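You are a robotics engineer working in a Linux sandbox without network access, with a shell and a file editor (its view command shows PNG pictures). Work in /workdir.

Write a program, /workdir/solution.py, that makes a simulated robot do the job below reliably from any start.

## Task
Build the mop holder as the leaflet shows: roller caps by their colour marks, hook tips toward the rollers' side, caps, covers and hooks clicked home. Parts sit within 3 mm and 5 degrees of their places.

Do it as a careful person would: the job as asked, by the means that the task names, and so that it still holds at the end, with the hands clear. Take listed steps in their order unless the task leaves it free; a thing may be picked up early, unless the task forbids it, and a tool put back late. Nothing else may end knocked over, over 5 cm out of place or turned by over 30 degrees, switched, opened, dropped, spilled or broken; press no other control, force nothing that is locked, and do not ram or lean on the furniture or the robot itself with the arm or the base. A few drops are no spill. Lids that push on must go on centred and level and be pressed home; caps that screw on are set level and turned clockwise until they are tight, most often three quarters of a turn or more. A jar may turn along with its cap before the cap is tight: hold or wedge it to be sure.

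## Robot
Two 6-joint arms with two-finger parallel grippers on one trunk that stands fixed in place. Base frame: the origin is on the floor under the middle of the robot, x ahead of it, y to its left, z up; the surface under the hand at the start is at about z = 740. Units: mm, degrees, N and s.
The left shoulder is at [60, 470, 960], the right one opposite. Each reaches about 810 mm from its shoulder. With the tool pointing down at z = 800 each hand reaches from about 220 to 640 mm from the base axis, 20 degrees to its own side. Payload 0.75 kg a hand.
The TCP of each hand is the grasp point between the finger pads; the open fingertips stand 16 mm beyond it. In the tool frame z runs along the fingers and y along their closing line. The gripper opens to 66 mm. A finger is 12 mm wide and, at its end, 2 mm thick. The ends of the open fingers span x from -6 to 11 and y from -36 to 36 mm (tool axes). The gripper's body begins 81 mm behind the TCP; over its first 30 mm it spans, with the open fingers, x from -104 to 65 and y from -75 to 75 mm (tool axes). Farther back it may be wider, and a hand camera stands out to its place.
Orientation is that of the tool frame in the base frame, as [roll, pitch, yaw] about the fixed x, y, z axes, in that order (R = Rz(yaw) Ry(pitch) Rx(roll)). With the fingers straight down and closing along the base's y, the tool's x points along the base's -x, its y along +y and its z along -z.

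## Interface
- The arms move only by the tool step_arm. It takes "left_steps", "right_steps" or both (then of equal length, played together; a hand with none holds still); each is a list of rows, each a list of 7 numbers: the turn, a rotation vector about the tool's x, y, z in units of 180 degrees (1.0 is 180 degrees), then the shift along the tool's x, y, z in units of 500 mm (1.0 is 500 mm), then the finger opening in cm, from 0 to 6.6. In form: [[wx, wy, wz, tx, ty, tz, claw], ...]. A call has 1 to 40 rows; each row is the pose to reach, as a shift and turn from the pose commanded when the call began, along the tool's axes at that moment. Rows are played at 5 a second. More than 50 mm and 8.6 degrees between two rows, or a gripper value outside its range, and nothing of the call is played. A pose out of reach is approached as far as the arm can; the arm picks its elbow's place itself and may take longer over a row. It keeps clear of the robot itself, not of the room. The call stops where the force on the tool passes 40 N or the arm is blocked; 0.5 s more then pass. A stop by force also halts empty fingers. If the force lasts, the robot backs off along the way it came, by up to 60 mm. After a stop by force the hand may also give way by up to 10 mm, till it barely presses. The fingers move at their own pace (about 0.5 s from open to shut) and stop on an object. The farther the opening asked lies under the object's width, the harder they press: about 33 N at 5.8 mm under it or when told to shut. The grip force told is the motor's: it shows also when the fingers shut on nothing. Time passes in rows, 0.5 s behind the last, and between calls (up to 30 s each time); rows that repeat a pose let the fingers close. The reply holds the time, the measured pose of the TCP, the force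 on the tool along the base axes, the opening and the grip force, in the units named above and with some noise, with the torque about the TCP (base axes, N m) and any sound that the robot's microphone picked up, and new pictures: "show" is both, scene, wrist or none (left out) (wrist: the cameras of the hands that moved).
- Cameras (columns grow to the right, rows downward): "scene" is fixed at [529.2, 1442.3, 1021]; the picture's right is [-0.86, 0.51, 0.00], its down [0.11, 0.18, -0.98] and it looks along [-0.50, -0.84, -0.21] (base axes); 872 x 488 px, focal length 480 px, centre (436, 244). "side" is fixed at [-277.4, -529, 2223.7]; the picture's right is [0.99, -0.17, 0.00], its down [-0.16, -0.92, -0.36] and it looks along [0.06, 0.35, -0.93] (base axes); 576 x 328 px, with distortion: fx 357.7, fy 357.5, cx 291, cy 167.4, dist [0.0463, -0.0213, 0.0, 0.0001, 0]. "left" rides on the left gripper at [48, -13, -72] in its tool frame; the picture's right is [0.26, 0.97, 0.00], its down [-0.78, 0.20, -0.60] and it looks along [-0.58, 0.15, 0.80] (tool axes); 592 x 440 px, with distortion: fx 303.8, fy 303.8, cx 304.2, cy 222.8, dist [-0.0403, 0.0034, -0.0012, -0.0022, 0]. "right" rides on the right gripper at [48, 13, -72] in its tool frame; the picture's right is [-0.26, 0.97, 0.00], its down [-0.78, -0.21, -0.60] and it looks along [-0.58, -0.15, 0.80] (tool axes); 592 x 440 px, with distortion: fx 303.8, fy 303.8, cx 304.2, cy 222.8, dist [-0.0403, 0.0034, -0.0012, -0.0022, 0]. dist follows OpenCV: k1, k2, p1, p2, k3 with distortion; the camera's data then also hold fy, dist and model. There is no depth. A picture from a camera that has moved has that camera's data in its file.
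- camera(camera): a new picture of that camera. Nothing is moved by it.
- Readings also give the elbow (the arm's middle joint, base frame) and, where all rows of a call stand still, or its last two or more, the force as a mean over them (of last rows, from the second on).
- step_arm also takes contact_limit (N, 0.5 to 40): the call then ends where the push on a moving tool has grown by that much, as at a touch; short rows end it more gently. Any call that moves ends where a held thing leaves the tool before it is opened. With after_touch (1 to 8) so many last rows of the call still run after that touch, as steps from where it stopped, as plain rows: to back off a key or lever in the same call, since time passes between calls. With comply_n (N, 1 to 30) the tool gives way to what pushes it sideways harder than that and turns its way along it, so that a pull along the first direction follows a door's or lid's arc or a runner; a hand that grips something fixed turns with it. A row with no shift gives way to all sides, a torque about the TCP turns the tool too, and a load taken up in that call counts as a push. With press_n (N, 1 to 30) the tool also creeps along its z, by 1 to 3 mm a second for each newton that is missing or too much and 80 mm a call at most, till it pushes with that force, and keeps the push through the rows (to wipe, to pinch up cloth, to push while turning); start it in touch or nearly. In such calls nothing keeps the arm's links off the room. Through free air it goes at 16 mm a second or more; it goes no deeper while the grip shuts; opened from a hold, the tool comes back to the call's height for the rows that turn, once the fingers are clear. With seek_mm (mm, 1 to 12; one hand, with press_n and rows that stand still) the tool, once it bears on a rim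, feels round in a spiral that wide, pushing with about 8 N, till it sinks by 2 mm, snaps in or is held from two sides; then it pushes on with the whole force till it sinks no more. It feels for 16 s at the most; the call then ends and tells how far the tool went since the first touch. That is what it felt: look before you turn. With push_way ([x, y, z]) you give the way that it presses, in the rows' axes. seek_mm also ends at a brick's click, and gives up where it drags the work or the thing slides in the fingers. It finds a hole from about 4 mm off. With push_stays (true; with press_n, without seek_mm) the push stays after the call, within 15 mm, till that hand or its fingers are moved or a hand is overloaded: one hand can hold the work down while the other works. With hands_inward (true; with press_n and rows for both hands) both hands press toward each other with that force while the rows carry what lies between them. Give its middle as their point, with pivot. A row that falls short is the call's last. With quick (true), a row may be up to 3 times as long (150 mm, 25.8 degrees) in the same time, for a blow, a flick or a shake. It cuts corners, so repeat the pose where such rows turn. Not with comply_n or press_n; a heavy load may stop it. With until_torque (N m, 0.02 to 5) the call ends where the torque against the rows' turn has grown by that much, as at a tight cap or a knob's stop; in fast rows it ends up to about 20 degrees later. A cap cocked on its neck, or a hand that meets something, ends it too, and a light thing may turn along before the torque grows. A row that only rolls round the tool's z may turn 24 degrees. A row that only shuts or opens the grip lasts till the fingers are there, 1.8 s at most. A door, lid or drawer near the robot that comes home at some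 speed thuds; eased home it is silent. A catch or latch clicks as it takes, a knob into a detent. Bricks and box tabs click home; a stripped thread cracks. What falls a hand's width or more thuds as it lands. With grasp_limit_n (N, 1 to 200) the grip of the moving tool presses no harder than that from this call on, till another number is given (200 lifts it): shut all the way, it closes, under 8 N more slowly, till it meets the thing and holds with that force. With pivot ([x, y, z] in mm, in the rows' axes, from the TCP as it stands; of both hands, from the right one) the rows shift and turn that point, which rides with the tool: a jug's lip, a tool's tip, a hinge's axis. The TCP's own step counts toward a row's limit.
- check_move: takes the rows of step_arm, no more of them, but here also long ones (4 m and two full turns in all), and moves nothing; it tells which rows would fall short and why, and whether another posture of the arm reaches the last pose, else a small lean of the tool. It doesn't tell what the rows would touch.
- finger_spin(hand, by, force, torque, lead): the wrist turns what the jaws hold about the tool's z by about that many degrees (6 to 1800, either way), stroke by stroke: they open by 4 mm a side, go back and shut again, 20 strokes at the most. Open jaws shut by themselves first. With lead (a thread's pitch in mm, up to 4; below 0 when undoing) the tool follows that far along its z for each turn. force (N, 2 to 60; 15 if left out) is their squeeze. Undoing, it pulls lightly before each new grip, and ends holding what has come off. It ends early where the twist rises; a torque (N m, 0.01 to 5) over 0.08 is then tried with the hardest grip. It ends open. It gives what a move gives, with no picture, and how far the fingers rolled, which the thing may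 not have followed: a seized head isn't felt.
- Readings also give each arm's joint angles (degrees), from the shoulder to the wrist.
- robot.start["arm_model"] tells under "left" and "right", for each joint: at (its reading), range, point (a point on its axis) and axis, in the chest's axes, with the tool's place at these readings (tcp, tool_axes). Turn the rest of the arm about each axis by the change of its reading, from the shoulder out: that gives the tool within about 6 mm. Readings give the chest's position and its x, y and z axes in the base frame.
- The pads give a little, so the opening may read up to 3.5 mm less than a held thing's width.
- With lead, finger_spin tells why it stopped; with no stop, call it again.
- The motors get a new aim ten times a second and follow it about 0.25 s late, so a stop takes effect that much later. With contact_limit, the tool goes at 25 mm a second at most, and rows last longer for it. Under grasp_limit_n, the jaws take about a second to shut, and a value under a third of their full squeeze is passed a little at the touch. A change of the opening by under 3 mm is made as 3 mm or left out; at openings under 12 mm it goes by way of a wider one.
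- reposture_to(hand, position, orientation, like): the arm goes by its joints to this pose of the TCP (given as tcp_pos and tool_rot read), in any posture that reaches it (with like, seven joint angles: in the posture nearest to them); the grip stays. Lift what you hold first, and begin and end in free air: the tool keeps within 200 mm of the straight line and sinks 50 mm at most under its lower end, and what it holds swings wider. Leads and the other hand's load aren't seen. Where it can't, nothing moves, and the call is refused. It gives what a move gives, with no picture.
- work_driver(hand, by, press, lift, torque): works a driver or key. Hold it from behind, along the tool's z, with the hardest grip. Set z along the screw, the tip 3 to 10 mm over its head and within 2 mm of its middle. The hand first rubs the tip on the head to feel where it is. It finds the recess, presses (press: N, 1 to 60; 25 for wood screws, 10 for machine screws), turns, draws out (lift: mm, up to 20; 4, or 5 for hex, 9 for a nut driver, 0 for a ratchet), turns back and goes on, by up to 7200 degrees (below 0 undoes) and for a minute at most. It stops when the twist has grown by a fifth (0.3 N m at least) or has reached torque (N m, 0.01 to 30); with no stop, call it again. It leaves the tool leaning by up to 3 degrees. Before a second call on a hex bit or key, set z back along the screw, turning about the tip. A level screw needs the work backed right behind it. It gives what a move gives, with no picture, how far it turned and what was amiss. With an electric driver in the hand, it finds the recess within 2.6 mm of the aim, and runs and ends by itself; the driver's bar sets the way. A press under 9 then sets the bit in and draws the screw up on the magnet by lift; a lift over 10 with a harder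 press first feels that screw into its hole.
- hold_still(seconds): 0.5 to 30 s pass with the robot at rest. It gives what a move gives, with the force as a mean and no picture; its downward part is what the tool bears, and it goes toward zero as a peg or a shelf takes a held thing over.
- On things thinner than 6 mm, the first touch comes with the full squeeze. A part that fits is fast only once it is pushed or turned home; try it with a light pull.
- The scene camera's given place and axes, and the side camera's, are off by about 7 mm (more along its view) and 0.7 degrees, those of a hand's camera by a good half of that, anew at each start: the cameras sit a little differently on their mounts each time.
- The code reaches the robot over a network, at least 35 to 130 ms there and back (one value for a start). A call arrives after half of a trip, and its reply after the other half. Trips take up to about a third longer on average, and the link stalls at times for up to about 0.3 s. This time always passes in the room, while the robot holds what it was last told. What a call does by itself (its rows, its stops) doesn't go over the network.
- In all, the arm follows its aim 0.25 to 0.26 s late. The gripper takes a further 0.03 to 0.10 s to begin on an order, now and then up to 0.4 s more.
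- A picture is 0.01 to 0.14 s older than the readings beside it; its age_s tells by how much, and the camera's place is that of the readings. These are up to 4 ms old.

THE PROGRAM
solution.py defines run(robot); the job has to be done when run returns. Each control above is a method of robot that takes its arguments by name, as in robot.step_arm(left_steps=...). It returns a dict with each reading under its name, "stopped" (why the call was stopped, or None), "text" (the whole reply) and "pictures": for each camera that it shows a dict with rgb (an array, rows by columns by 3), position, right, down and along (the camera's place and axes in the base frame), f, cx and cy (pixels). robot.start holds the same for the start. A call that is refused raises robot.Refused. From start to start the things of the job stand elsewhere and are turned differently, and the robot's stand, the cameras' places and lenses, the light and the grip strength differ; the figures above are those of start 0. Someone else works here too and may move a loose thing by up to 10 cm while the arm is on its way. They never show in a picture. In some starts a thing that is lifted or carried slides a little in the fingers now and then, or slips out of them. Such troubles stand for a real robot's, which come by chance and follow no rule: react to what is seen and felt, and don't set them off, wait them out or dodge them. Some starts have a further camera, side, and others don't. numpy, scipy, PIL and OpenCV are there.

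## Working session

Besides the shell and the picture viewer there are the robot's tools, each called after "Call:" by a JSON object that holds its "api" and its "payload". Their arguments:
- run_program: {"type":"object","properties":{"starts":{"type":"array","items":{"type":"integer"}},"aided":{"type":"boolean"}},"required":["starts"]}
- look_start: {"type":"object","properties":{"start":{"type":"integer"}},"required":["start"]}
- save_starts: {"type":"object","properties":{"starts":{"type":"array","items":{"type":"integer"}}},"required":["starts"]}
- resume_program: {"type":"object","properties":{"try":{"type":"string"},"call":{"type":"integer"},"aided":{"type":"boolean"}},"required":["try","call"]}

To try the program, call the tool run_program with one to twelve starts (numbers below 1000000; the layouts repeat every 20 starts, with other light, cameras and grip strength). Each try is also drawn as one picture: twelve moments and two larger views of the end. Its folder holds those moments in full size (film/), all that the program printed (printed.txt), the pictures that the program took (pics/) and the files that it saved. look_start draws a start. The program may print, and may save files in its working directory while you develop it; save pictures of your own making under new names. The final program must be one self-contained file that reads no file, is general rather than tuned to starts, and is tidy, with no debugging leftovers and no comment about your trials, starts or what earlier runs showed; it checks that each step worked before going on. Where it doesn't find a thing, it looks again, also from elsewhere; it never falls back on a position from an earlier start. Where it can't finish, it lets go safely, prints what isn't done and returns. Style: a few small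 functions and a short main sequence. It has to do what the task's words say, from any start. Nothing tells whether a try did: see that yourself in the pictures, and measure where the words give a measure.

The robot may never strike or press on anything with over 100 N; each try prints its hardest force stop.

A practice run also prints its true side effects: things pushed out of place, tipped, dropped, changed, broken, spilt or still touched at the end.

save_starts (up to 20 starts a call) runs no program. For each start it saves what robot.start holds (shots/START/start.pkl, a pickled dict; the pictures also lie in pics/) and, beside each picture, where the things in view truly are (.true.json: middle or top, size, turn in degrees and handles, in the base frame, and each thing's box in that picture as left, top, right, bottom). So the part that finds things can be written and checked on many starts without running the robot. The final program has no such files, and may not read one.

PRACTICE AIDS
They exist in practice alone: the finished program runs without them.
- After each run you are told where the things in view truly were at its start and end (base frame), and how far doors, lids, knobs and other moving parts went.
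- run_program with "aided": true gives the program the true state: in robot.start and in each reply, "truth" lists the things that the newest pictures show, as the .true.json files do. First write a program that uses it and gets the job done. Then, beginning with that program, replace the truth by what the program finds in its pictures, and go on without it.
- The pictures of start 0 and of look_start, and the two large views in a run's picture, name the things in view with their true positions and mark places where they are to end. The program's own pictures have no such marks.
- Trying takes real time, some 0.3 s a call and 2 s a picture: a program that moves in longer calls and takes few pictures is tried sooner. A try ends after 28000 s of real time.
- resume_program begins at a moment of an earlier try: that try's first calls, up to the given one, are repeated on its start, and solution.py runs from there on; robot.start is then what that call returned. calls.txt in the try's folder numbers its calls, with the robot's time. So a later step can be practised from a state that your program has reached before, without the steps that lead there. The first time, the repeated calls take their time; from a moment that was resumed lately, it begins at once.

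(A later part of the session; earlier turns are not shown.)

Call:
{"api": "run_program", "payload": {"starts": [1300,1322,1343,1365,1389,1411,1432,1453,1478,1490,1514,1537]}}

```text
start 1300: the program ran to its end; ended at 1220 s after 940 calls; force stops 0; side effects: none; picture: runs/038_start1300/film.png
truly, at the start (base frame, mm): mop holder plate middle [427.0, -80.0, 763.0], turned -94.0 degrees; rubber roller middle [290.0, 325.0, 756.0], turned 90.0 degrees; rubber roller middle [290.0, 275.0, 756.0], turned 90.0 degrees; rubber roller middle [290.0, 225.0, 756.0], turned 90.0 degrees; rubber roller middle [365.0, 342.0, 756.0], turned 143.0 degrees; rubber roller middle [335.0, 276.0, 756.0], turned 8.0 degrees; rubber roller middle [350.0, 225.0, 756.0], turned 90.0 degrees; spirit level middle [444.0, -530.0, 747.0], turned 176.0 degrees; red roller cap middle [490.0, 325.0, 752.0], turned 90.0 degrees; red roller cap middle [430.0, 325.0, 752.0], turned 90.0 degrees; blue roller cap middle [495.0, 176.0, 748.0], turned 105.0 degrees; blue roller cap middle [400.0, 213.0, 752.0], turned -95.0 degrees; green roller cap middle [524.0, 270.0, 752.0], turned -152.0 degrees; green roller cap middle [430.0, 275.0, 752.0], turned 90.0 degrees; cloth hook middle [310.0, -377.0, 755.0], turned -173.0 degrees; cloth hook middle [297.0, -437.0, 755.0], turned -122.0 degrees
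truly, at the end (base frame, mm): mop holder plate middle [376.0, 95.0, 763.0], turned -91.0 degrees; rubber roller middle [391.0, 235.0, 764.0], turned 58.0 degrees; rubber roller middle [389.0, 120.0, 764.0], turned 103.0 degrees; rubber roller middle [385.0, -45.0, 764.0], turned -61.0 degrees; rubber roller middle [390.0, 185.0, 764.0], turned 94.0 degrees; rubber roller middle [386.0, 6.0, 764.0], turned 112.0 degrees; rubber roller middle [387.0, 70.0, 764.0], turned 58.0 degrees; spirit level middle [399.0, 37.0, 759.0], turned -91.0 degrees; red roller cap middle [390.0, 185.0, 784.0], turned 42.0 degrees; red roller cap middle [391.0, 235.0, 784.0], turned 58.0 degrees; blue roller cap middle [387.0, 70.0, 784.0], turned 89.0 degrees; blue roller cap middle [388.0, 120.0, 784.0], turned 172.0 degrees; green roller cap middle [386.0, 5.0, 784.0], turned 161.0 degrees; green roller cap middle [385.0, -45.0, 784.0], turned -47.0 degrees; cloth hook middle [346.0, -77.0, 774.0], turned -91.0 degrees; cloth hook middle [348.0, 38.0, 774.0], turned -91.0 degrees

start 1322: the program ran to its end; ended at 1236 s after 951 calls; force stops 0; side effects: none; picture: runs/038_start1322/film.png
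truly, at the start (base frame, mm): mop holder plate middle [475.0, -92.0, 763.0], turned -78.0 degrees; rubber roller middle [316.0, 311.0, 756.0], turned -2.0 degrees; rubber roller middle [339.0, 267.0, 756.0], turned 96.0 degrees; rubber roller middle [323.0, 198.0, 756.0], turned 37.0 degrees; rubber roller middle [393.0, 323.0, 756.0], turned 96.0 degrees; rubber roller middle [399.0, 273.0, 756.0], turned 96.0 degrees; rubber roller middle [404.0, 224.0, 756.0], turned 96.0 degrees; spirit level middle [535.0, -503.0, 751.0], turned -94.0 degrees; red roller cap middle [550.0, 323.0, 752.0], turned -148.0 degrees; red roller cap middle [473.0, 332.0, 752.0], turned 96.0 degrees; blue roller cap middle [543.0, 239.0, 752.0], turned 96.0 degrees; blue roller cap middle [441.0, 243.0, 752.0], turned -2.0 degrees; green roller cap middle [580.0, 276.0, 752.0], turned 97.0 degrees; green roller cap middle [478.0, 282.0, 752.0], turned 96.0 degrees; cloth hook middle [340.0, -397.0, 755.0], turned 21.0 degrees; cloth hook middle [350.0, -453.0, 755.0], turned -149.0 degrees
truly, at the end (base frame, mm): mop holder plate middle [375.0, -71.0, 763.0], turned -87.0 degrees; rubber roller middle [392.0, -160.0, 764.0], turned -74.0 degrees; rubber roller middle [380.0, 70.0, 764.0], turned 59.0 degrees; rubber roller middle [394.0, -210.0, 764.0], turned -165.0 degrees; rubber roller middle [389.0, -95.0, 764.0], turned -51.0 degrees; rubber roller middle [386.0, -45.0, 764.0], turned 10.0 degrees; rubber roller middle [383.0, 20.0, 764.0], turned 46.0 degrees; spirit level middle [403.0, -127.0, 759.0], turned -87.0 degrees; red roller cap middle [380.0, 69.0, 784.0], turned -177.0 degrees; red roller cap middle [383.0, 20.0, 784.0], turned 53.0 degrees; blue roller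 cap middle [386.0, -45.0, 784.0], turned 54.0 degrees; blue roller cap middle [388.0, -95.0, 784.0], turned -104.0 degrees; green roller cap middle [394.0, -210.0, 784.0], turned 38.0 degrees; green roller cap middle [392.0, -160.0, 784.0], turned 39.0 degrees; cloth hook middle [340.0, 100.0, 774.0], turned -87.0 degrees; cloth hook middle [357.0, -245.0, 774.0], turned -87.0 degrees

start 1343: the program ran to its end; ended at 1245 s after 966 calls; force stops 0; side effects: none; picture: runs/038_start1343/film.png
truly, at the start (base frame, mm): mop holder plate middle [491.0, -85.0, 763.0], turned 65.0 degrees; rubber roller middle [333.0, 314.0, 756.0], turned 91.0 degrees; rubber roller middle [334.0, 264.0, 756.0], turned 91.0 degrees; rubber roller middle [312.0, 208.0, 756.0], turned 156.0 degrees; rubber roller middle [421.0, 321.0, 756.0], turned 64.0 degrees; rubber roller middle [394.0, 264.0, 756.0], turned 91.0 degrees; rubber roller middle [429.0, 213.0, 756.0], turned -13.0 degrees; spirit level middle [539.0, -507.0, 751.0], turned 179.0 degrees; red roller cap middle [575.0, 329.0, 752.0], turned 44.0 degrees; red roller cap middle [501.0, 327.0, 752.0], turned -108.0 degrees; blue roller cap middle [573.0, 217.0, 752.0], turned 85.0 degrees; blue roller cap middle [474.0, 215.0, 752.0], turned 91.0 degrees; green roller cap middle [562.0, 264.0, 752.0], turned -114.0 degrees; green roller cap middle [474.0, 265.0, 752.0], turned 91.0 degrees; cloth hook middle [372.0, -371.0, 755.0], turned 81.0 degrees; cloth hook middle [380.0, -472.0, 755.0], turned -18.0 degrees
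truly, at the end (base frame, mm): mop holder plate middle [382.0, -77.0, 763.0], turned 91.0 degrees; rubber roller middle [367.0, 62.0, 764.0], turned 65.0 degrees; rubber roller middle [368.0, 12.0, 764.0], turned -12.0 degrees; rubber roller middle [370.0, -53.0, 764.0], turned 79.0 degrees; rubber roller middle [371.0, -103.0, 764.0], turned -69.0 degrees; rubber roller middle [374.0, -218.0, 764.0], turned 32.0 degrees; rubber roller middle [372.0, -168.0, 764.0], turned -57.0 degrees; spirit level middle [357.0, -21.0, 759.0], turned -89.0 degrees; red roller cap middle [372.0, -168.0, 784.0], turned 6.0 degrees; red roller cap middle [373.0, -218.0, 784.0], turned -120.0 degrees; blue roller cap middle [371.0, -103.0, 784.0], turned 12.0 degrees; blue roller cap middle [369.0, -53.0, 784.0], turned 16.0 degrees; green roller cap middle [367.0, 62.0, 784.0], turned 157.0 degrees; green roller cap middle [368.0, 12.0, 784.0], turned 61.0 degrees; cloth hook middle [410.0, -134.0, 774.0], turned 92.0 degrees; cloth hook middle [413.0, -249.0, 774.0], turned 90.0 degrees

start 1365: the program ran to its end; ended at 1502 s after 1163 calls; force stops 0; side effects: none; picture: runs/038_start1365/film.png
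truly, at the start (base frame, mm): mop holder plate middle [500.0, -80.0, 763.0], turned -89.0 degrees; rubber roller middle [340.0, 325.0, 756.0], turned 90.0 degrees; rubber roller middle [340.0, 275.0, 756.0], turned 90.0 degrees; rubber roller middle [296.0, 103.0, 752.0], turned 53.0 degrees; rubber roller middle [400.0, 325.0, 756.0], turned 90.0 degrees; rubber roller middle [400.0, 275.0, 756.0], turned 90.0 degrees; rubber roller middle [400.0, 225.0, 756.0], turned 90.0 degrees; spirit level middle [541.0, -456.0, 751.0], turned -28.0 degrees; red roller cap middle [530.0, 336.0, 752.0], turned 68.0 degrees; red roller cap middle [480.0, 325.0, 752.0], turned 90.0 degrees; blue roller cap middle [540.0, 225.0, 752.0], turned 90.0 degrees; blue roller cap middle [492.0, 173.0, 748.0], turned -108.0 degrees; green roller cap middle [586.0, 246.0, 752.0], turned -21.0 degrees; green roller cap middle [448.0, 288.0, 752.0], turned 11.0 degrees; cloth hook middle [341.0, -378.0, 755.0], turned 1.0 degrees; cloth hook middle [371.0, -491.0, 755.0], turned -28.0 degrees
truly, at the end (base frame, mm): mop holder plate middle [377.0, -90.0, 763.0], turned -90.0 degrees; rubber roller middle [389.0, -180.0, 764.0], turned 44.0 degrees; rubber roller middle [388.0, -230.0, 764.0], turned 36.0 degrees; rubber roller middle [389.0, 50.0, 764.0], turned 69.0 degrees; rubber roller middle [388.0, -116.0, 764.0], turned 57.0 degrees; rubber roller middle [389.0, -66.0, 764.0], turned 0.0 degrees; rubber roller middle [390.0, 0.0, 764.0], turned 61.0 degrees; spirit level middle [401.0, -148.0, 759.0], turned 90.0 degrees; red roller cap middle [390.0, 0.0, 784.0], turned 74.0 degrees; red roller cap middle [390.0, 50.0, 784.0], turned 60.0 degrees; blue roller cap middle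 [389.0, -65.0, 784.0], turned 91.0 degrees; blue roller cap middle [389.0, -115.0, 784.0], turned -153.0 degrees; green roller cap middle [388.0, -180.0, 784.0], turned -98.0 degrees; green roller cap middle [388.0, -230.0, 784.0], turned -49.0 degrees; cloth hook middle [349.0, -263.0, 774.0], turned -92.0 degrees; cloth hook middle [351.0, 82.0, 774.0], turned -89.0 degrees

start 1389: the program ran to its end; ended at 1385 s after 1067 calls; force stops 0; side effects: none; picture: runs/038_start1389/film.png
truly, at the start (base frame, mm): mop holder plate middle [533.0, -81.0, 763.0], turned -97.0 degrees; rubber roller middle [325.0, 337.0, 756.0], turned 91.0 degrees; rubber roller middle [326.0, 287.0, 756.0], turned 91.0 degrees; rubber roller middle [326.0, 237.0, 756.0], turned 91.0 degrees; rubber roller middle [394.0, 331.0, 756.0], turned -169.0 degrees; rubber roller middle [388.0, 270.0, 756.0], turned -18.0 degrees; rubber roller middle [361.0, 174.0, 752.0], turned -14.0 degrees; spirit level middle [529.0, -464.0, 751.0], turned 63.0 degrees; red roller cap middle [525.0, 339.0, 752.0], turned 91.0 degrees; red roller cap middle [465.0, 338.0, 752.0], turned 91.0 degrees; blue roller cap middle [569.0, 255.0, 752.0], turned 135.0 degrees; blue roller cap middle [494.0, 185.0, 748.0], turned 54.0 degrees; green roller cap middle [526.0, 289.0, 752.0], turned 91.0 degrees; green roller cap middle [466.0, 288.0, 752.0], turned 91.0 degrees; cloth hook middle [369.0, -389.0, 755.0], turned 39.0 degrees; cloth hook middle [352.0, -535.0, 751.0], turned -168.0 degrees
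truly, at the end (base frame, mm): mop holder plate middle [373.0, -62.0, 763.0], turned -88.0 degrees; rubber roller middle [389.0, -201.0, 764.0], turned 17.0 degrees; rubber roller middle [387.0, -152.0, 764.0], turned 77.0 degrees; rubber roller middle [385.0, -86.0, 764.0], turned -43.0 degrees; rubber roller middle [381.0, 78.0, 764.0], turned 163.0 degrees; rubber roller middle [384.0, -36.0, 764.0], turned -106.0 degrees; spirit level middle [399.0, -119.0, 759.0], turned 92.0 degrees; red roller cap middle [382.0, 28.0, 784.0], turned 61.0 degrees; red roller cap middle [381.0, 78.0, 784.0], turned 62.0 degrees; blue roller cap middle [384.0, -37.0, 784.0], turned 93.0 degrees; blue roller cap middle [385.0, -87.0, 784.0], turned 71.0 degrees; green roller cap middle [387.0, -152.0, 784.0], turned 33.0 degrees; green roller cap middle [389.0, -202.0, 784.0], turned 17.0 degrees; cloth hook middle [348.0, -120.0, 774.0], turned -87.0 degrees; cloth hook middle [351.0, -235.0, 774.0], turned -90.0 degrees; cloth hook middle [344.0, -5.0, 774.0], turned -88.0 degrees

start 1411: the program ran to its end; ended at 1585 s after 1182 calls; force stops 1, the hardest at 40 N; side effects: none; picture: runs/038_start1411/film.png
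truly, at the start (base frame, mm): mop holder plate middle [435.0, -35.0, 763.0], turned -84.0 degrees; rubber roller middle [302.0, 397.0, 756.0], turned -26.0 degrees; rubber roller middle [313.0, 335.0, 756.0], turned 92.0 degrees; rubber roller middle [344.0, 273.0, 756.0], turned 117.0 degrees; rubber roller middle [404.0, 388.0, 756.0], turned -24.0 degrees; rubber roller middle [373.0, 337.0, 756.0], turned 92.0 degrees; rubber roller middle [405.0, 284.0, 756.0], turned -175.0 degrees; spirit level middle [384.0, -309.0, 751.0], turned -20.0 degrees; red roller cap middle [512.0, 391.0, 752.0], turned 92.0 degrees; red roller cap middle [452.0, 389.0, 752.0], turned 92.0 degrees; blue roller cap middle [497.0, 243.0, 748.0], turned -38.0 degrees; blue roller cap middle [455.0, 289.0, 752.0], turned 92.0 degrees; green roller cap middle [513.0, 341.0, 752.0], turned 92.0 degrees; green roller cap middle [453.0, 339.0, 752.0], turned 92.0 degrees; cloth hook middle [296.0, -335.0, 766.0], turned -84.0 degrees; cloth hook middle [296.0, -415.0, 766.0], turned -100.0 degrees
truly, at the end (base frame, mm): mop holder plate middle [371.0, -18.0, 763.0], turned -91.0 degrees; rubber roller middle [380.0, -158.0, 764.0], turned 122.0 degrees; rubber roller middle [380.0, -108.0, 764.0], turned 59.0 degrees; rubber roller middle [383.0, 7.0, 764.0], turned 162.0 degrees; rubber roller middle [382.0, -43.0, 764.0], turned 21.0 degrees; rubber roller middle [386.0, 122.0, 764.0], turned 76.0 degrees; rubber roller middle [385.0, 72.0, 764.0], turned 155.0 degrees; spirit level middle [393.0, -76.0, 759.0], turned 88.0 degrees; red roller cap middle [385.0, 72.0, 784.0], turned 46.0 degrees; red roller cap middle [386.0, 122.0, 784.0], turned 61.0 degrees; blue roller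 cap middle [382.0, -43.0, 784.0], turned 171.0 degrees; blue roller cap middle [383.0, 7.0, 784.0], turned 46.0 degrees; green roller cap middle [379.0, -158.0, 784.0], turned -53.0 degrees; green roller cap middle [380.0, -108.0, 784.0], turned 32.0 degrees; cloth hook middle [345.0, 41.0, 774.0], turned -91.0 degrees; cloth hook middle [348.0, 156.0, 774.0], turned -92.0 degrees

start 1432: the program ran to its end; ended at 1154 s after 930 calls; force stops 0; side effects: none; picture: runs/038_start1432/film.png
truly, at the start (base frame, mm): mop holder plate middle [474.0, 8.0, 763.0], turned -99.0 degrees; rubber roller middle [270.0, 449.0, 756.0], turned -175.0 degrees; rubber roller middle [287.0, 388.0, 756.0], turned 91.0 degrees; rubber roller middle [310.0, 324.0, 756.0], turned -36.0 degrees; rubber roller middle [347.0, 438.0, 756.0], turned 91.0 degrees; rubber roller middle [347.0, 388.0, 756.0], turned 91.0 degrees; rubber roller middle [381.0, 334.0, 756.0], turned 155.0 degrees; spirit level middle [351.0, -431.0, 747.0], turned -129.0 degrees; red roller cap middle [487.0, 440.0, 752.0], turned 91.0 degrees; red roller cap middle [444.0, 413.0, 752.0], turned -41.0 degrees; blue roller cap middle [529.0, 336.0, 752.0], turned 163.0 degrees; blue roller cap middle [448.0, 333.0, 752.0], turned 151.0 degrees; green roller cap middle [526.0, 383.0, 752.0], turned 23.0 degrees; green roller cap middle [396.0, 387.0, 752.0], turned 117.0 degrees; cloth hook middle [308.0, -261.0, 755.0], turned -5.0 degrees; cloth hook middle [301.0, -349.0, 755.0], turned -172.0 degrees
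truly, at the end (base frame, mm): mop holder plate middle [377.0, 26.0, 763.0], turned -88.0 degrees; rubber roller middle [393.0, -113.0, 764.0], turned -101.0 degrees; rubber roller middle [390.0, 1.0, 764.0], turned -163.0 degrees; rubber roller middle [392.0, -63.0, 764.0], turned 152.0 degrees; rubber roller middle [385.0, 167.0, 764.0], turned 48.0 degrees; rubber roller middle [387.0, 116.0, 764.0], turned 63.0 degrees; rubber roller middle [389.0, 51.0, 764.0], turned 157.0 degrees; spirit level middle [403.0, -30.0, 759.0], turned 92.0 degrees; red roller cap middle [385.0, 166.0, 784.0], turned 48.0 degrees; red roller cap middle [386.0, 116.0, 784.0], turned -81.0 degrees; blue roller cap middle [388.0, 51.0, 784.0], turned 135.0 degrees; blue roller cap middle [390.0, 1.0, 784.0], turned 153.0 degrees; green roller cap middle [393.0, -114.0, 784.0], turned -35.0 degrees; green roller cap middle [392.0, -64.0, 784.0], turned -30.0 degrees; cloth hook middle [352.0, -32.0, 774.0], turned -89.0 degrees; cloth hook middle [355.0, -147.0, 774.0], turned -90.0 degrees

start 1453: the program ran to its end; ended at 1205 s after 955 calls; force stops 0; side effects: none; picture: runs/038_start1453/film.png
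truly, at the start (base frame, mm): mop holder plate middle [516.0, -27.0, 763.0], turned -88.0 degrees; rubber roller middle [340.0, 375.0, 756.0], turned 90.0 degrees; rubber roller middle [340.0, 325.0, 756.0], turned 90.0 degrees; rubber roller middle [344.0, 258.0, 756.0], turned -96.0 degrees; rubber roller middle [400.0, 375.0, 756.0], turned 90.0 degrees; rubber roller middle [434.0, 321.0, 756.0], turned -55.0 degrees; rubber roller middle [400.0, 275.0, 756.0], turned 90.0 degrees; spirit level middle [518.0, -348.0, 751.0], turned -153.0 degrees; red roller cap middle [584.0, 380.0, 752.0], turned -5.0 degrees; red roller cap middle [456.0, 388.0, 752.0], turned -90.0 degrees; blue roller cap middle [509.0, 228.0, 748.0], turned 151.0 degrees; blue roller cap middle [480.0, 275.0, 752.0], turned 90.0 degrees; green roller cap middle [540.0, 340.0, 752.0], turned -21.0 degrees; green roller cap middle [480.0, 325.0, 752.0], turned 90.0 degrees; cloth hook middle [345.0, -340.0, 755.0], turned 169.0 degrees; cloth hook middle [389.0, -389.0, 755.0], turned -77.0 degrees
truly, at the end (base frame, mm): mop holder plate middle [377.0, -15.0, 763.0], turned -89.0 degrees; rubber roller middle [391.0, -105.0, 764.0], turned 46.0 degrees; rubber roller middle [386.0, 125.0, 764.0], turned 76.0 degrees; rubber roller middle [393.0, -155.0, 764.0], turned -96.0 degrees; rubber roller middle [390.0, -40.0, 764.0], turned 137.0 degrees; rubber roller middle [389.0, 10.0, 764.0], turned -40.0 degrees; rubber roller middle [388.0, 76.0, 764.0], turned 61.0 degrees; spirit level middle [403.0, -72.0, 759.0], turned -89.0 degrees; red roller cap middle [386.0, 126.0, 784.0], turned -49.0 degrees; red roller cap middle [387.0, 76.0, 784.0], turned -73.0 degrees; blue roller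 cap middle [390.0, -39.0, 784.0], turned -176.0 degrees; blue roller cap middle [389.0, 11.0, 784.0], turned 61.0 degrees; green roller cap middle [391.0, -104.0, 784.0], turned -20.0 degrees; green roller cap middle [392.0, -154.0, 784.0], turned 46.0 degrees; cloth hook middle [352.0, -73.0, 774.0], turned -89.0 degrees; cloth hook middle [349.0, 42.0, 774.0], turned -89.0 degrees

start 1478: the program ran to its end; ended at 1154 s after 920 calls; force stops 0; side effects: none; picture: runs/038_start1478/film.png
truly, at the start (base frame, mm): mop holder plate middle [542.0, -34.0, 763.0], turned -94.0 degrees; rubber roller middle [333.0, 389.0, 756.0], turned 89.0 degrees; rubber roller middle [332.0, 339.0, 756.0], turned 89.0 degrees; rubber roller middle [336.0, 297.0, 756.0], turned 172.0 degrees; rubber roller middle [393.0, 388.0, 756.0], turned 89.0 degrees; rubber roller middle [392.0, 338.0, 756.0], turned 89.0 degrees; rubber roller middle [391.0, 288.0, 756.0], turned 89.0 degrees; spirit level middle [527.0, -414.0, 751.0], turned 81.0 degrees; red roller cap middle [571.0, 405.0, 752.0], turned -87.0 degrees; red roller cap middle [437.0, 404.0, 752.0], turned -23.0 degrees; blue roller cap middle [534.0, 265.0, 752.0], turned -154.0 degrees; blue roller cap middle [481.0, 236.0, 748.0], turned 28.0 degrees; green roller cap middle [576.0, 337.0, 752.0], turned -48.0 degrees; green roller cap middle [444.0, 328.0, 752.0], turned -14.0 degrees; cloth hook middle [353.0, -355.0, 755.0], turned -8.0 degrees; cloth hook middle [386.0, -403.0, 755.0], turned 39.0 degrees
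truly, at the end (base frame, mm): mop holder plate middle [376.0, -12.0, 763.0], turned -89.0 degrees; rubber roller middle [390.0, -151.0, 764.0], turned 30.0 degrees; rubber roller middle [389.0, -102.0, 764.0], turned 30.0 degrees; rubber roller middle [389.0, -37.0, 764.0], turned -127.0 degrees; rubber roller middle [388.0, 13.0, 764.0], turned 105.0 degrees; rubber roller middle [387.0, 79.0, 764.0], turned 60.0 degrees; rubber roller middle [387.0, 128.0, 764.0], turned 75.0 degrees; spirit level middle [402.0, -69.0, 759.0], turned 91.0 degrees; red roller cap middle [387.0, 78.0, 784.0], turned 123.0 degrees; red roller cap middle [387.0, 128.0, 784.0], turned 23.0 degrees; blue roller cap middle [389.0, -37.0, 784.0], turned -123.0 degrees; blue roller cap middle [388.0, 13.0, 784.0], turned -121.0 degrees; green roller cap middle [390.0, -152.0, 784.0], turned -123.0 degrees; green roller cap middle [389.0, -102.0, 784.0], turned 47.0 degrees; cloth hook middle [350.0, -70.0, 774.0], turned -89.0 degrees; cloth hook middle [349.0, 45.0, 774.0], turned -89.0 degrees

start 1490: the program ran to its end; ended at 1302 s after 999 calls; force stops 0; side effects: none; picture: runs/038_start1490/film.png
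truly, at the start (base frame, mm): mop holder plate middle [550.0, -15.0, 763.0], turned 78.0 degrees; rubber roller middle [409.0, 386.0, 756.0], turned 91.0 degrees; rubber roller middle [409.0, 336.0, 756.0], turned 91.0 degrees; rubber roller middle [410.0, 286.0, 756.0], turned 91.0 degrees; rubber roller middle [469.0, 387.0, 756.0], turned 91.0 degrees; rubber roller middle [469.0, 337.0, 756.0], turned 91.0 degrees; rubber roller middle [470.0, 287.0, 756.0], turned 91.0 degrees; spirit level middle [382.0, -369.0, 751.0], turned 142.0 degrees; red roller cap middle [593.0, 392.0, 752.0], turned -112.0 degrees; red roller cap middle [528.0, 408.0, 752.0], turned 72.0 degrees; blue roller cap middle [632.0, 277.0, 752.0], turned -40.0 degrees; blue roller cap middle [573.0, 288.0, 752.0], turned -14.0 degrees; green roller cap middle [609.0, 339.0, 752.0], turned 91.0 degrees; green roller cap middle [531.0, 329.0, 752.0], turned 137.0 degrees; cloth hook middle [446.0, -320.0, 755.0], turned -56.0 degrees; cloth hook middle [373.0, -427.0, 755.0], turned 107.0 degrees
truly, at the end (base frame, mm): mop holder plate middle [438.0, -20.0, 763.0], turned 90.0 degrees; rubber roller middle [426.0, 121.0, 764.0], turned 62.0 degrees; rubber roller middle [427.0, 70.0, 764.0], turned 31.0 degrees; rubber roller middle [426.0, 5.0, 764.0], turned 136.0 degrees; rubber roller middle [427.0, -45.0, 764.0], turned 136.0 degrees; rubber roller middle [426.0, -160.0, 764.0], turned 33.0 degrees; rubber roller middle [426.0, -110.0, 764.0], turned 54.0 degrees; spirit level middle [415.0, 38.0, 759.0], turned 90.0 degrees; red roller cap middle [426.0, -160.0, 784.0], turned -156.0 degrees; red roller cap middle [426.0, -110.0, 784.0], turned -76.0 degrees; blue roller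 cap middle [426.0, -45.0, 784.0], turned -55.0 degrees; blue roller cap middle [426.0, 5.0, 784.0], turned -29.0 degrees; green roller cap middle [426.0, 70.0, 784.0], turned 61.0 degrees; green roller cap middle [426.0, 120.0, 784.0], turned 107.0 degrees; cloth hook middle [465.0, 153.0, 774.0], turned 89.0 degrees; cloth hook middle [465.0, -77.0, 774.0], turned 90.0 degrees

start 1514: the program ran to its end; ended at 1235 s after 974 calls; force stops 0; side effects: none; picture: runs/038_start1514/film.png
truly, at the start (base frame, mm): mop holder plate middle [505.0, -24.0, 763.0], turned 51.0 degrees; rubber roller middle [388.0, 390.0, 756.0], turned 90.0 degrees; rubber roller middle [387.0, 340.0, 756.0], turned 90.0 degrees; rubber roller middle [387.0, 290.0, 756.0], turned 90.0 degrees; rubber roller middle [448.0, 390.0, 756.0], turned 90.0 degrees; rubber roller middle [447.0, 340.0, 756.0], turned 90.0 degrees; rubber roller middle [427.0, 225.0, 752.0], turned -39.0 degrees; spirit level middle [595.0, -348.0, 751.0], turned 22.0 degrees; red roller cap middle [600.0, 404.0, 752.0], turned -60.0 degrees; red roller cap middle [530.0, 409.0, 752.0], turned 57.0 degrees; blue roller cap middle [605.0, 269.0, 752.0], turned 68.0 degrees; blue roller cap middle [513.0, 293.0, 752.0], turned -143.0 degrees; green roller cap middle [587.0, 338.0, 752.0], turned 90.0 degrees; green roller cap middle [527.0, 339.0, 752.0], turned 90.0 degrees; cloth hook middle [416.0, -357.0, 755.0], turned -55.0 degrees; cloth hook middle [398.0, -413.0, 755.0], turned 144.0 degrees
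truly, at the end (base frame, mm): mop holder plate middle [422.0, -12.0, 763.0], turned 90.0 degrees; rubber roller middle [410.0, 78.0, 764.0], turned 30.0 degrees; rubber roller middle [409.0, 128.0, 764.0], turned 60.0 degrees; rubber roller middle [410.0, 13.0, 764.0], turned 0.0 degrees; rubber roller middle [411.0, -152.0, 764.0], turned 31.0 degrees; rubber roller middle [411.0, -102.0, 764.0], turned 31.0 degrees; rubber roller middle [410.0, -37.0, 764.0], turned -8.0 degrees; spirit level middle [398.0, 45.0, 759.0], turned 90.0 degrees; red roller cap middle [411.0, -152.0, 784.0], turned -44.0 degrees; red roller cap middle [411.0, -102.0, 784.0], turned -107.0 degrees; blue roller cap middle [410.0, 13.0, 784.0], turned 99.0 degrees; blue roller cap middle [410.0, -37.0, 784.0], turned 128.0 degrees; green roller cap middle [409.0, 128.0, 784.0], turned 60.0 degrees; green roller cap middle [409.0, 78.0, 784.0], turned 62.0 degrees; cloth hook middle [449.0, -69.0, 774.0], turned 91.0 degrees; cloth hook middle [448.0, 161.0, 774.0], turned 90.0 degrees

start 1537: the program ran to its end; ended at 1326 s after 1048 calls; force stops 0; side effects: none; picture: runs/038_start1537/film.png
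truly, at the start (base frame, mm): mop holder plate middle [595.0, -73.0, 763.0], turned -90.0 degrees; rubber roller middle [391.0, 332.0, 756.0], turned 89.0 degrees; rubber roller middle [391.0, 282.0, 756.0], turned 89.0 degrees; rubber roller middle [390.0, 232.0, 756.0], turned 89.0 degrees; rubber roller middle [451.0, 331.0, 756.0], turned 89.0 degrees; rubber roller middle [451.0, 281.0, 756.0], turned 89.0 degrees; rubber roller middle [450.0, 231.0, 756.0], turned 89.0 degrees; spirit level middle [605.0, -425.0, 751.0], turned -78.0 degrees; red roller cap middle [633.0, 304.0, 752.0], turned 180.0 degrees; red roller cap middle [499.0, 322.0, 752.0], turned -70.0 degrees; blue roller cap middle [629.0, 251.0, 752.0], turned 0.0 degrees; blue roller cap middle [508.0, 177.0, 748.0], turned -124.0 degrees; green roller cap middle [591.0, 280.0, 752.0], turned 89.0 degrees; green roller cap middle [531.0, 280.0, 752.0], turned 89.0 degrees; cloth hook middle [396.0, -385.0, 766.0], turned -84.0 degrees; cloth hook middle [396.0, -465.0, 766.0], turned -100.0 degrees
truly, at the end (base frame, mm): mop holder plate middle [430.0, -68.0, 763.0], turned -89.0 degrees; rubber roller middle [444.0, -207.0, 764.0], turned 16.0 degrees; rubber roller middle [443.0, -157.0, 764.0], turned 46.0 degrees; rubber roller middle [443.0, -92.0, 764.0], turned 76.0 degrees; rubber roller middle [442.0, -43.0, 764.0], turned -44.0 degrees; rubber roller middle [440.0, 72.0, 764.0], turned 75.0 degrees; spirit level middle [456.0, -125.0, 759.0], turned 91.0 degrees; red roller cap middle [441.0, 23.0, 784.0], turned 149.0 degrees; red roller cap middle [440.0, 73.0, 784.0], turned -99.0 degrees; blue roller cap middle [442.0, -42.0, 784.0], turned -59.0 degrees; blue roller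 cap middle [443.0, -92.0, 784.0], turned -139.0 degrees; green roller cap middle [443.0, -157.0, 784.0], turned 16.0 degrees; green roller cap middle [444.0, -207.0, 784.0], turned 0.0 degrees; cloth hook middle [401.0, 105.0, 774.0], turned -88.0 degrees; cloth hook middle [403.0, -10.0, 774.0], turned -89.0 degrees; cloth hook middle [404.0, -125.0, 774.0], turned -90.0 degrees
```

```bash
cd /workdir && for d in runs/038_*; do echo "$d printed=$(wc -c < $d/printed.txt 2>/dev/null) $(ls $d | tr '\n' ' ')"; done; ls runs/038_start1300/film; head -5 runs/038_start1300/calls.txt; grep -ci "click\|snap" runs/038_*/calls.txt; python3 -c "
from PIL import Image; import glob
for f in sorted(glob.glob('runs/038_start1300/film/*'))[-3:]+['runs/038_start1300/film.png']: print(f, Image.open(f).size)"
```

```text
runs/038_start1300 printed=0 calls.txt film film.png pics printed.txt solution.py 
runs/038_start1322 printed=0 calls.txt film film.png pics printed.txt solution.py 
runs/038_start1343 printed=0 calls.txt film film.png pics printed.txt solution.py 
runs/038_start1365 printed=0 calls.txt film film.png pics printed.txt solution.py 
runs/038_start1389 printed=0 calls.txt film film.png pics printed.txt solution.py 
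runs/038_start1411 printed=0 calls.txt film film.png pics printed.txt solution.py 
runs/038_start1432 printed=0 calls.txt film film.png pics printed.txt solution.py 
runs/038_start1453 printed=0 calls.txt film film.png pics printed.txt solution.py 
runs/038_start1478 printed=0 calls.txt film film.png pics printed.txt solution.py 
runs/038_start1490 printed=0 calls.txt film film.png pics printed.txt solution.py 
runs/038_start1514 printed=0 calls.txt film film.png pics printed.txt solution.py 
runs/038_start1537 printed=0 calls.txt film film.png pics printed.txt solution.py 
00_0s.png
01_47s.png
02_79s.png
03_129s.png
04_204s.png
05_281s.png
06_433s.png
07_563s.png
08_701s.png
09_870s.png
10_1018s.png
11_1220s.png
1 0.8 s reposture_to
2 1.6 s reposture_to
3 1.7 s camera
4 3.8 s step_arm
5 6.0 s step_arm
runs/038_start1300/calls.txt:0
runs/038_start1322/calls.txt:0
runs/038_start1343/calls.txt:0
runs/038_start1365/calls.txt:0
runs/038_start1389/calls.txt:0
runs/038_start1411/calls.txt:0
runs/038_start1432/calls.txt:0
runs/038_start1453/calls.txt:0
runs/038_start1478/calls.txt:0
runs/038_start1490/calls.txt:0
runs/038_start1514/calls.txt:0
runs/038_start1537/calls.txt:0
runs/038_start1300/film/09_870s.png (640, 400)
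runs/038_start1300/film/10_1018s.png (640, 400)
runs/038_start1300/film/11_1220s.png (640, 400)
runs/038_start1300/film.png (1280, 1000)
```

View /workdir/runs/038_start1411/film.png

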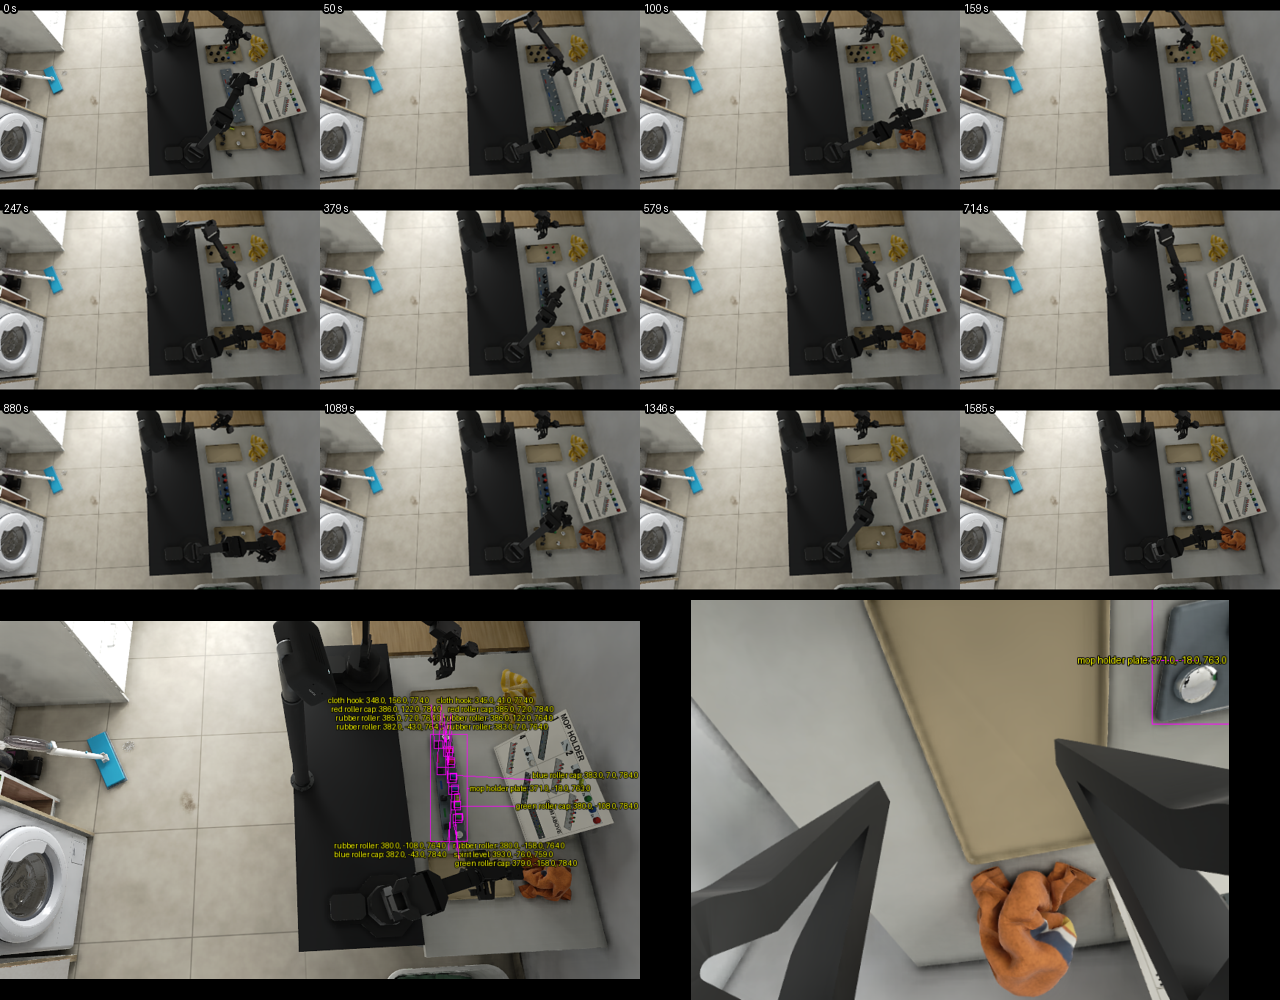

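```bash
cd /workdir && ls runs/038_start1411/pics | wc -l; ls runs/038_start1411/pics | tail -12; grep -n "force\|stop" runs/038_start1411/calls.txt | head
```

```text
356
948_right.json
948_right.png
952_left.json
952_left.png
961_left.json
961_left.png
987_left.json
987_left.png
990_right.json
990_right.png
997_right.json
997_right.png
```

```bash
cd /workdir && cat > /tmp/last.py <<'EOF'
import sys, glob, os, cv2, numpy as np
rows=[]
for d in sys.argv[2:]:
    fs=sorted(glob.glob(d+'/pics/*.png'), key=lambda f:int(os.path.basename(f).split('_')[0]))
    fs=[f for f in fs if 'left' in f or 'right' in f][-int(sys.argv[1]):]
    row=[]
    for f in fs:
        im=cv2.resize(cv2.imread(f),(296,220),interpolation=cv2.INTER_AREA)
        cv2.putText(im,d[-4:]+' '+os.path.basename(f)[:-4],(3,14),0,.45,(0,255,255),1); row.append(im)
    rows+= [np.hstack(row[k:k+6]) for k in range(0,len(row),6)]
cv2.imwrite('v/a.png',np.vstack(rows))
EOF
python3 /tmp/last.py 12 runs/038_start1411 runs/038_start1343
```

```text
(no output)
```

View /workdir/v/a.png

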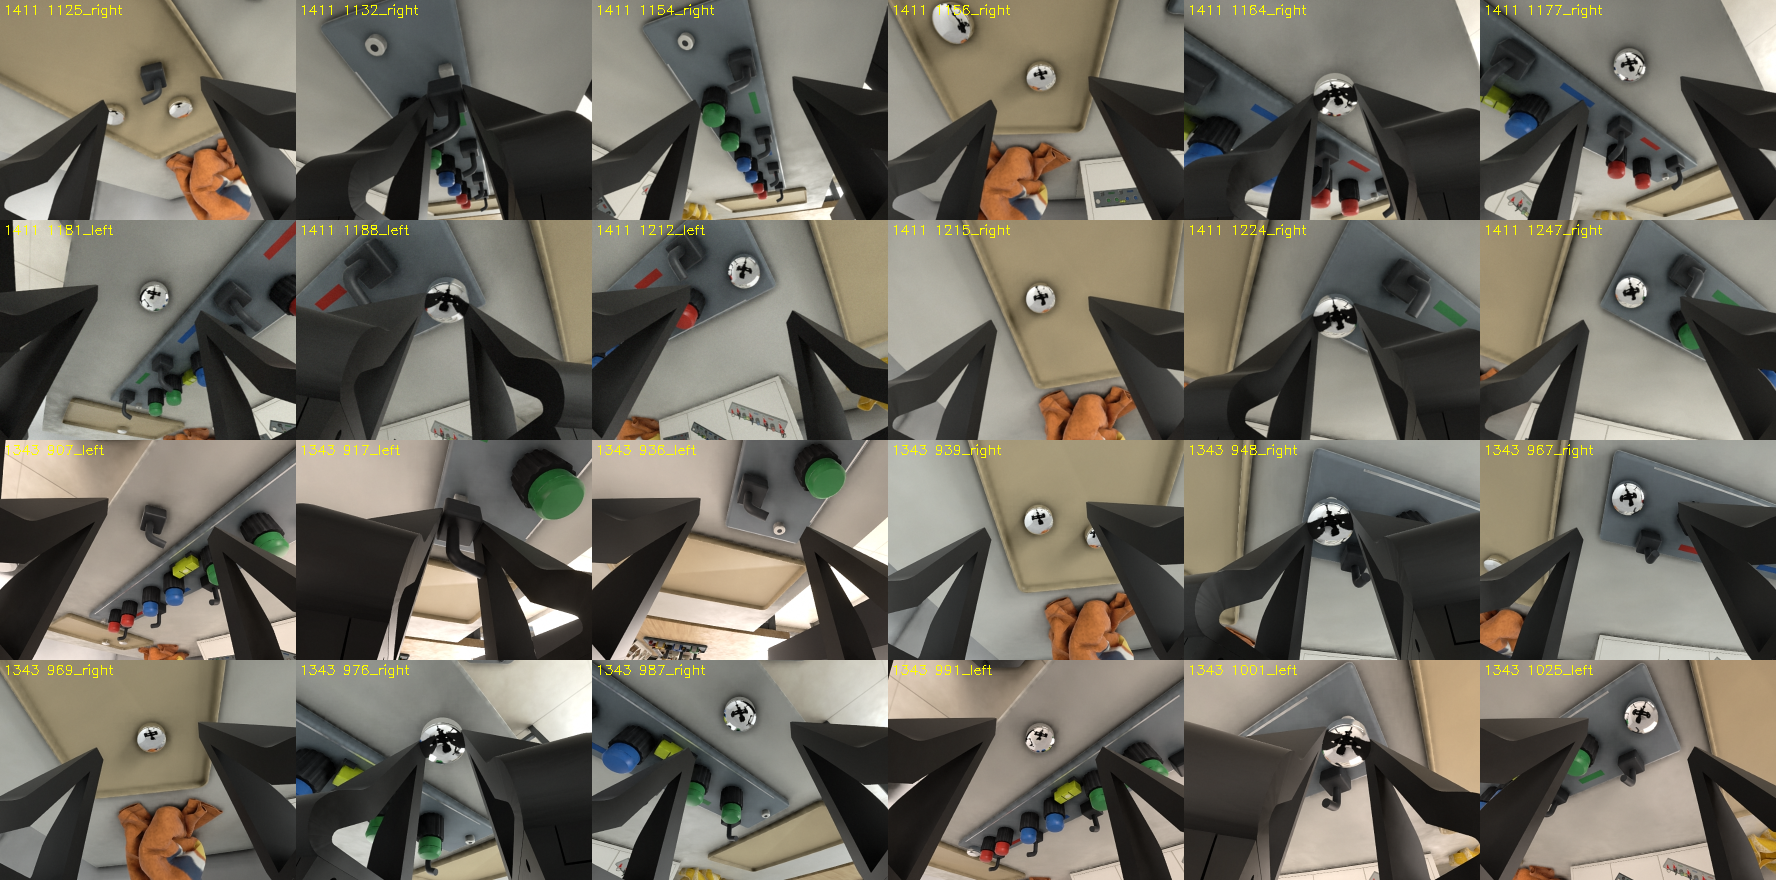

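```bash
cd /workdir && cat > /tmp/last.py <<'EOF'
import sys, glob, os, cv2, numpy as np
rows=[]
for d in sys.argv[2:]:
    fs=sorted(glob.glob(d+'/pics/*.png'), key=lambda f:int(os.path.basename(f).split('_')[0]))
    fs=[f for f in fs if 'left' in f or 'right' in f]
    n=[int(os.path.basename(f).split('_')[0]) for f in fs]
    fs=[f for f,a,b in zip(fs[1:],n,n[1:]) if b-a>=17][-6:]
    row=[]
    for f in fs:
        im=cv2.imread(f)[:300,90:494]
        im=cv2.resize((255*(im/255.)**.75).astype(np.uint8),(296,220),interpolation=cv2.INTER_AREA)
        cv2.putText(im,d[-4:]+' '+os.path.basename(f)[:-4],(3,14),0,.45,(0,255,255),1); row.append(im)
    rows.append(np.hstack(row))
cv2.imwrite(sys.argv[1],np.vstack(rows))
EOF
set -- runs/038_*; python3 /tmp/last.py v/a.png ${@:1:6}; python3 /tmp/last.py v/b.png ${@:7:6}
```

```text
(no output)
```

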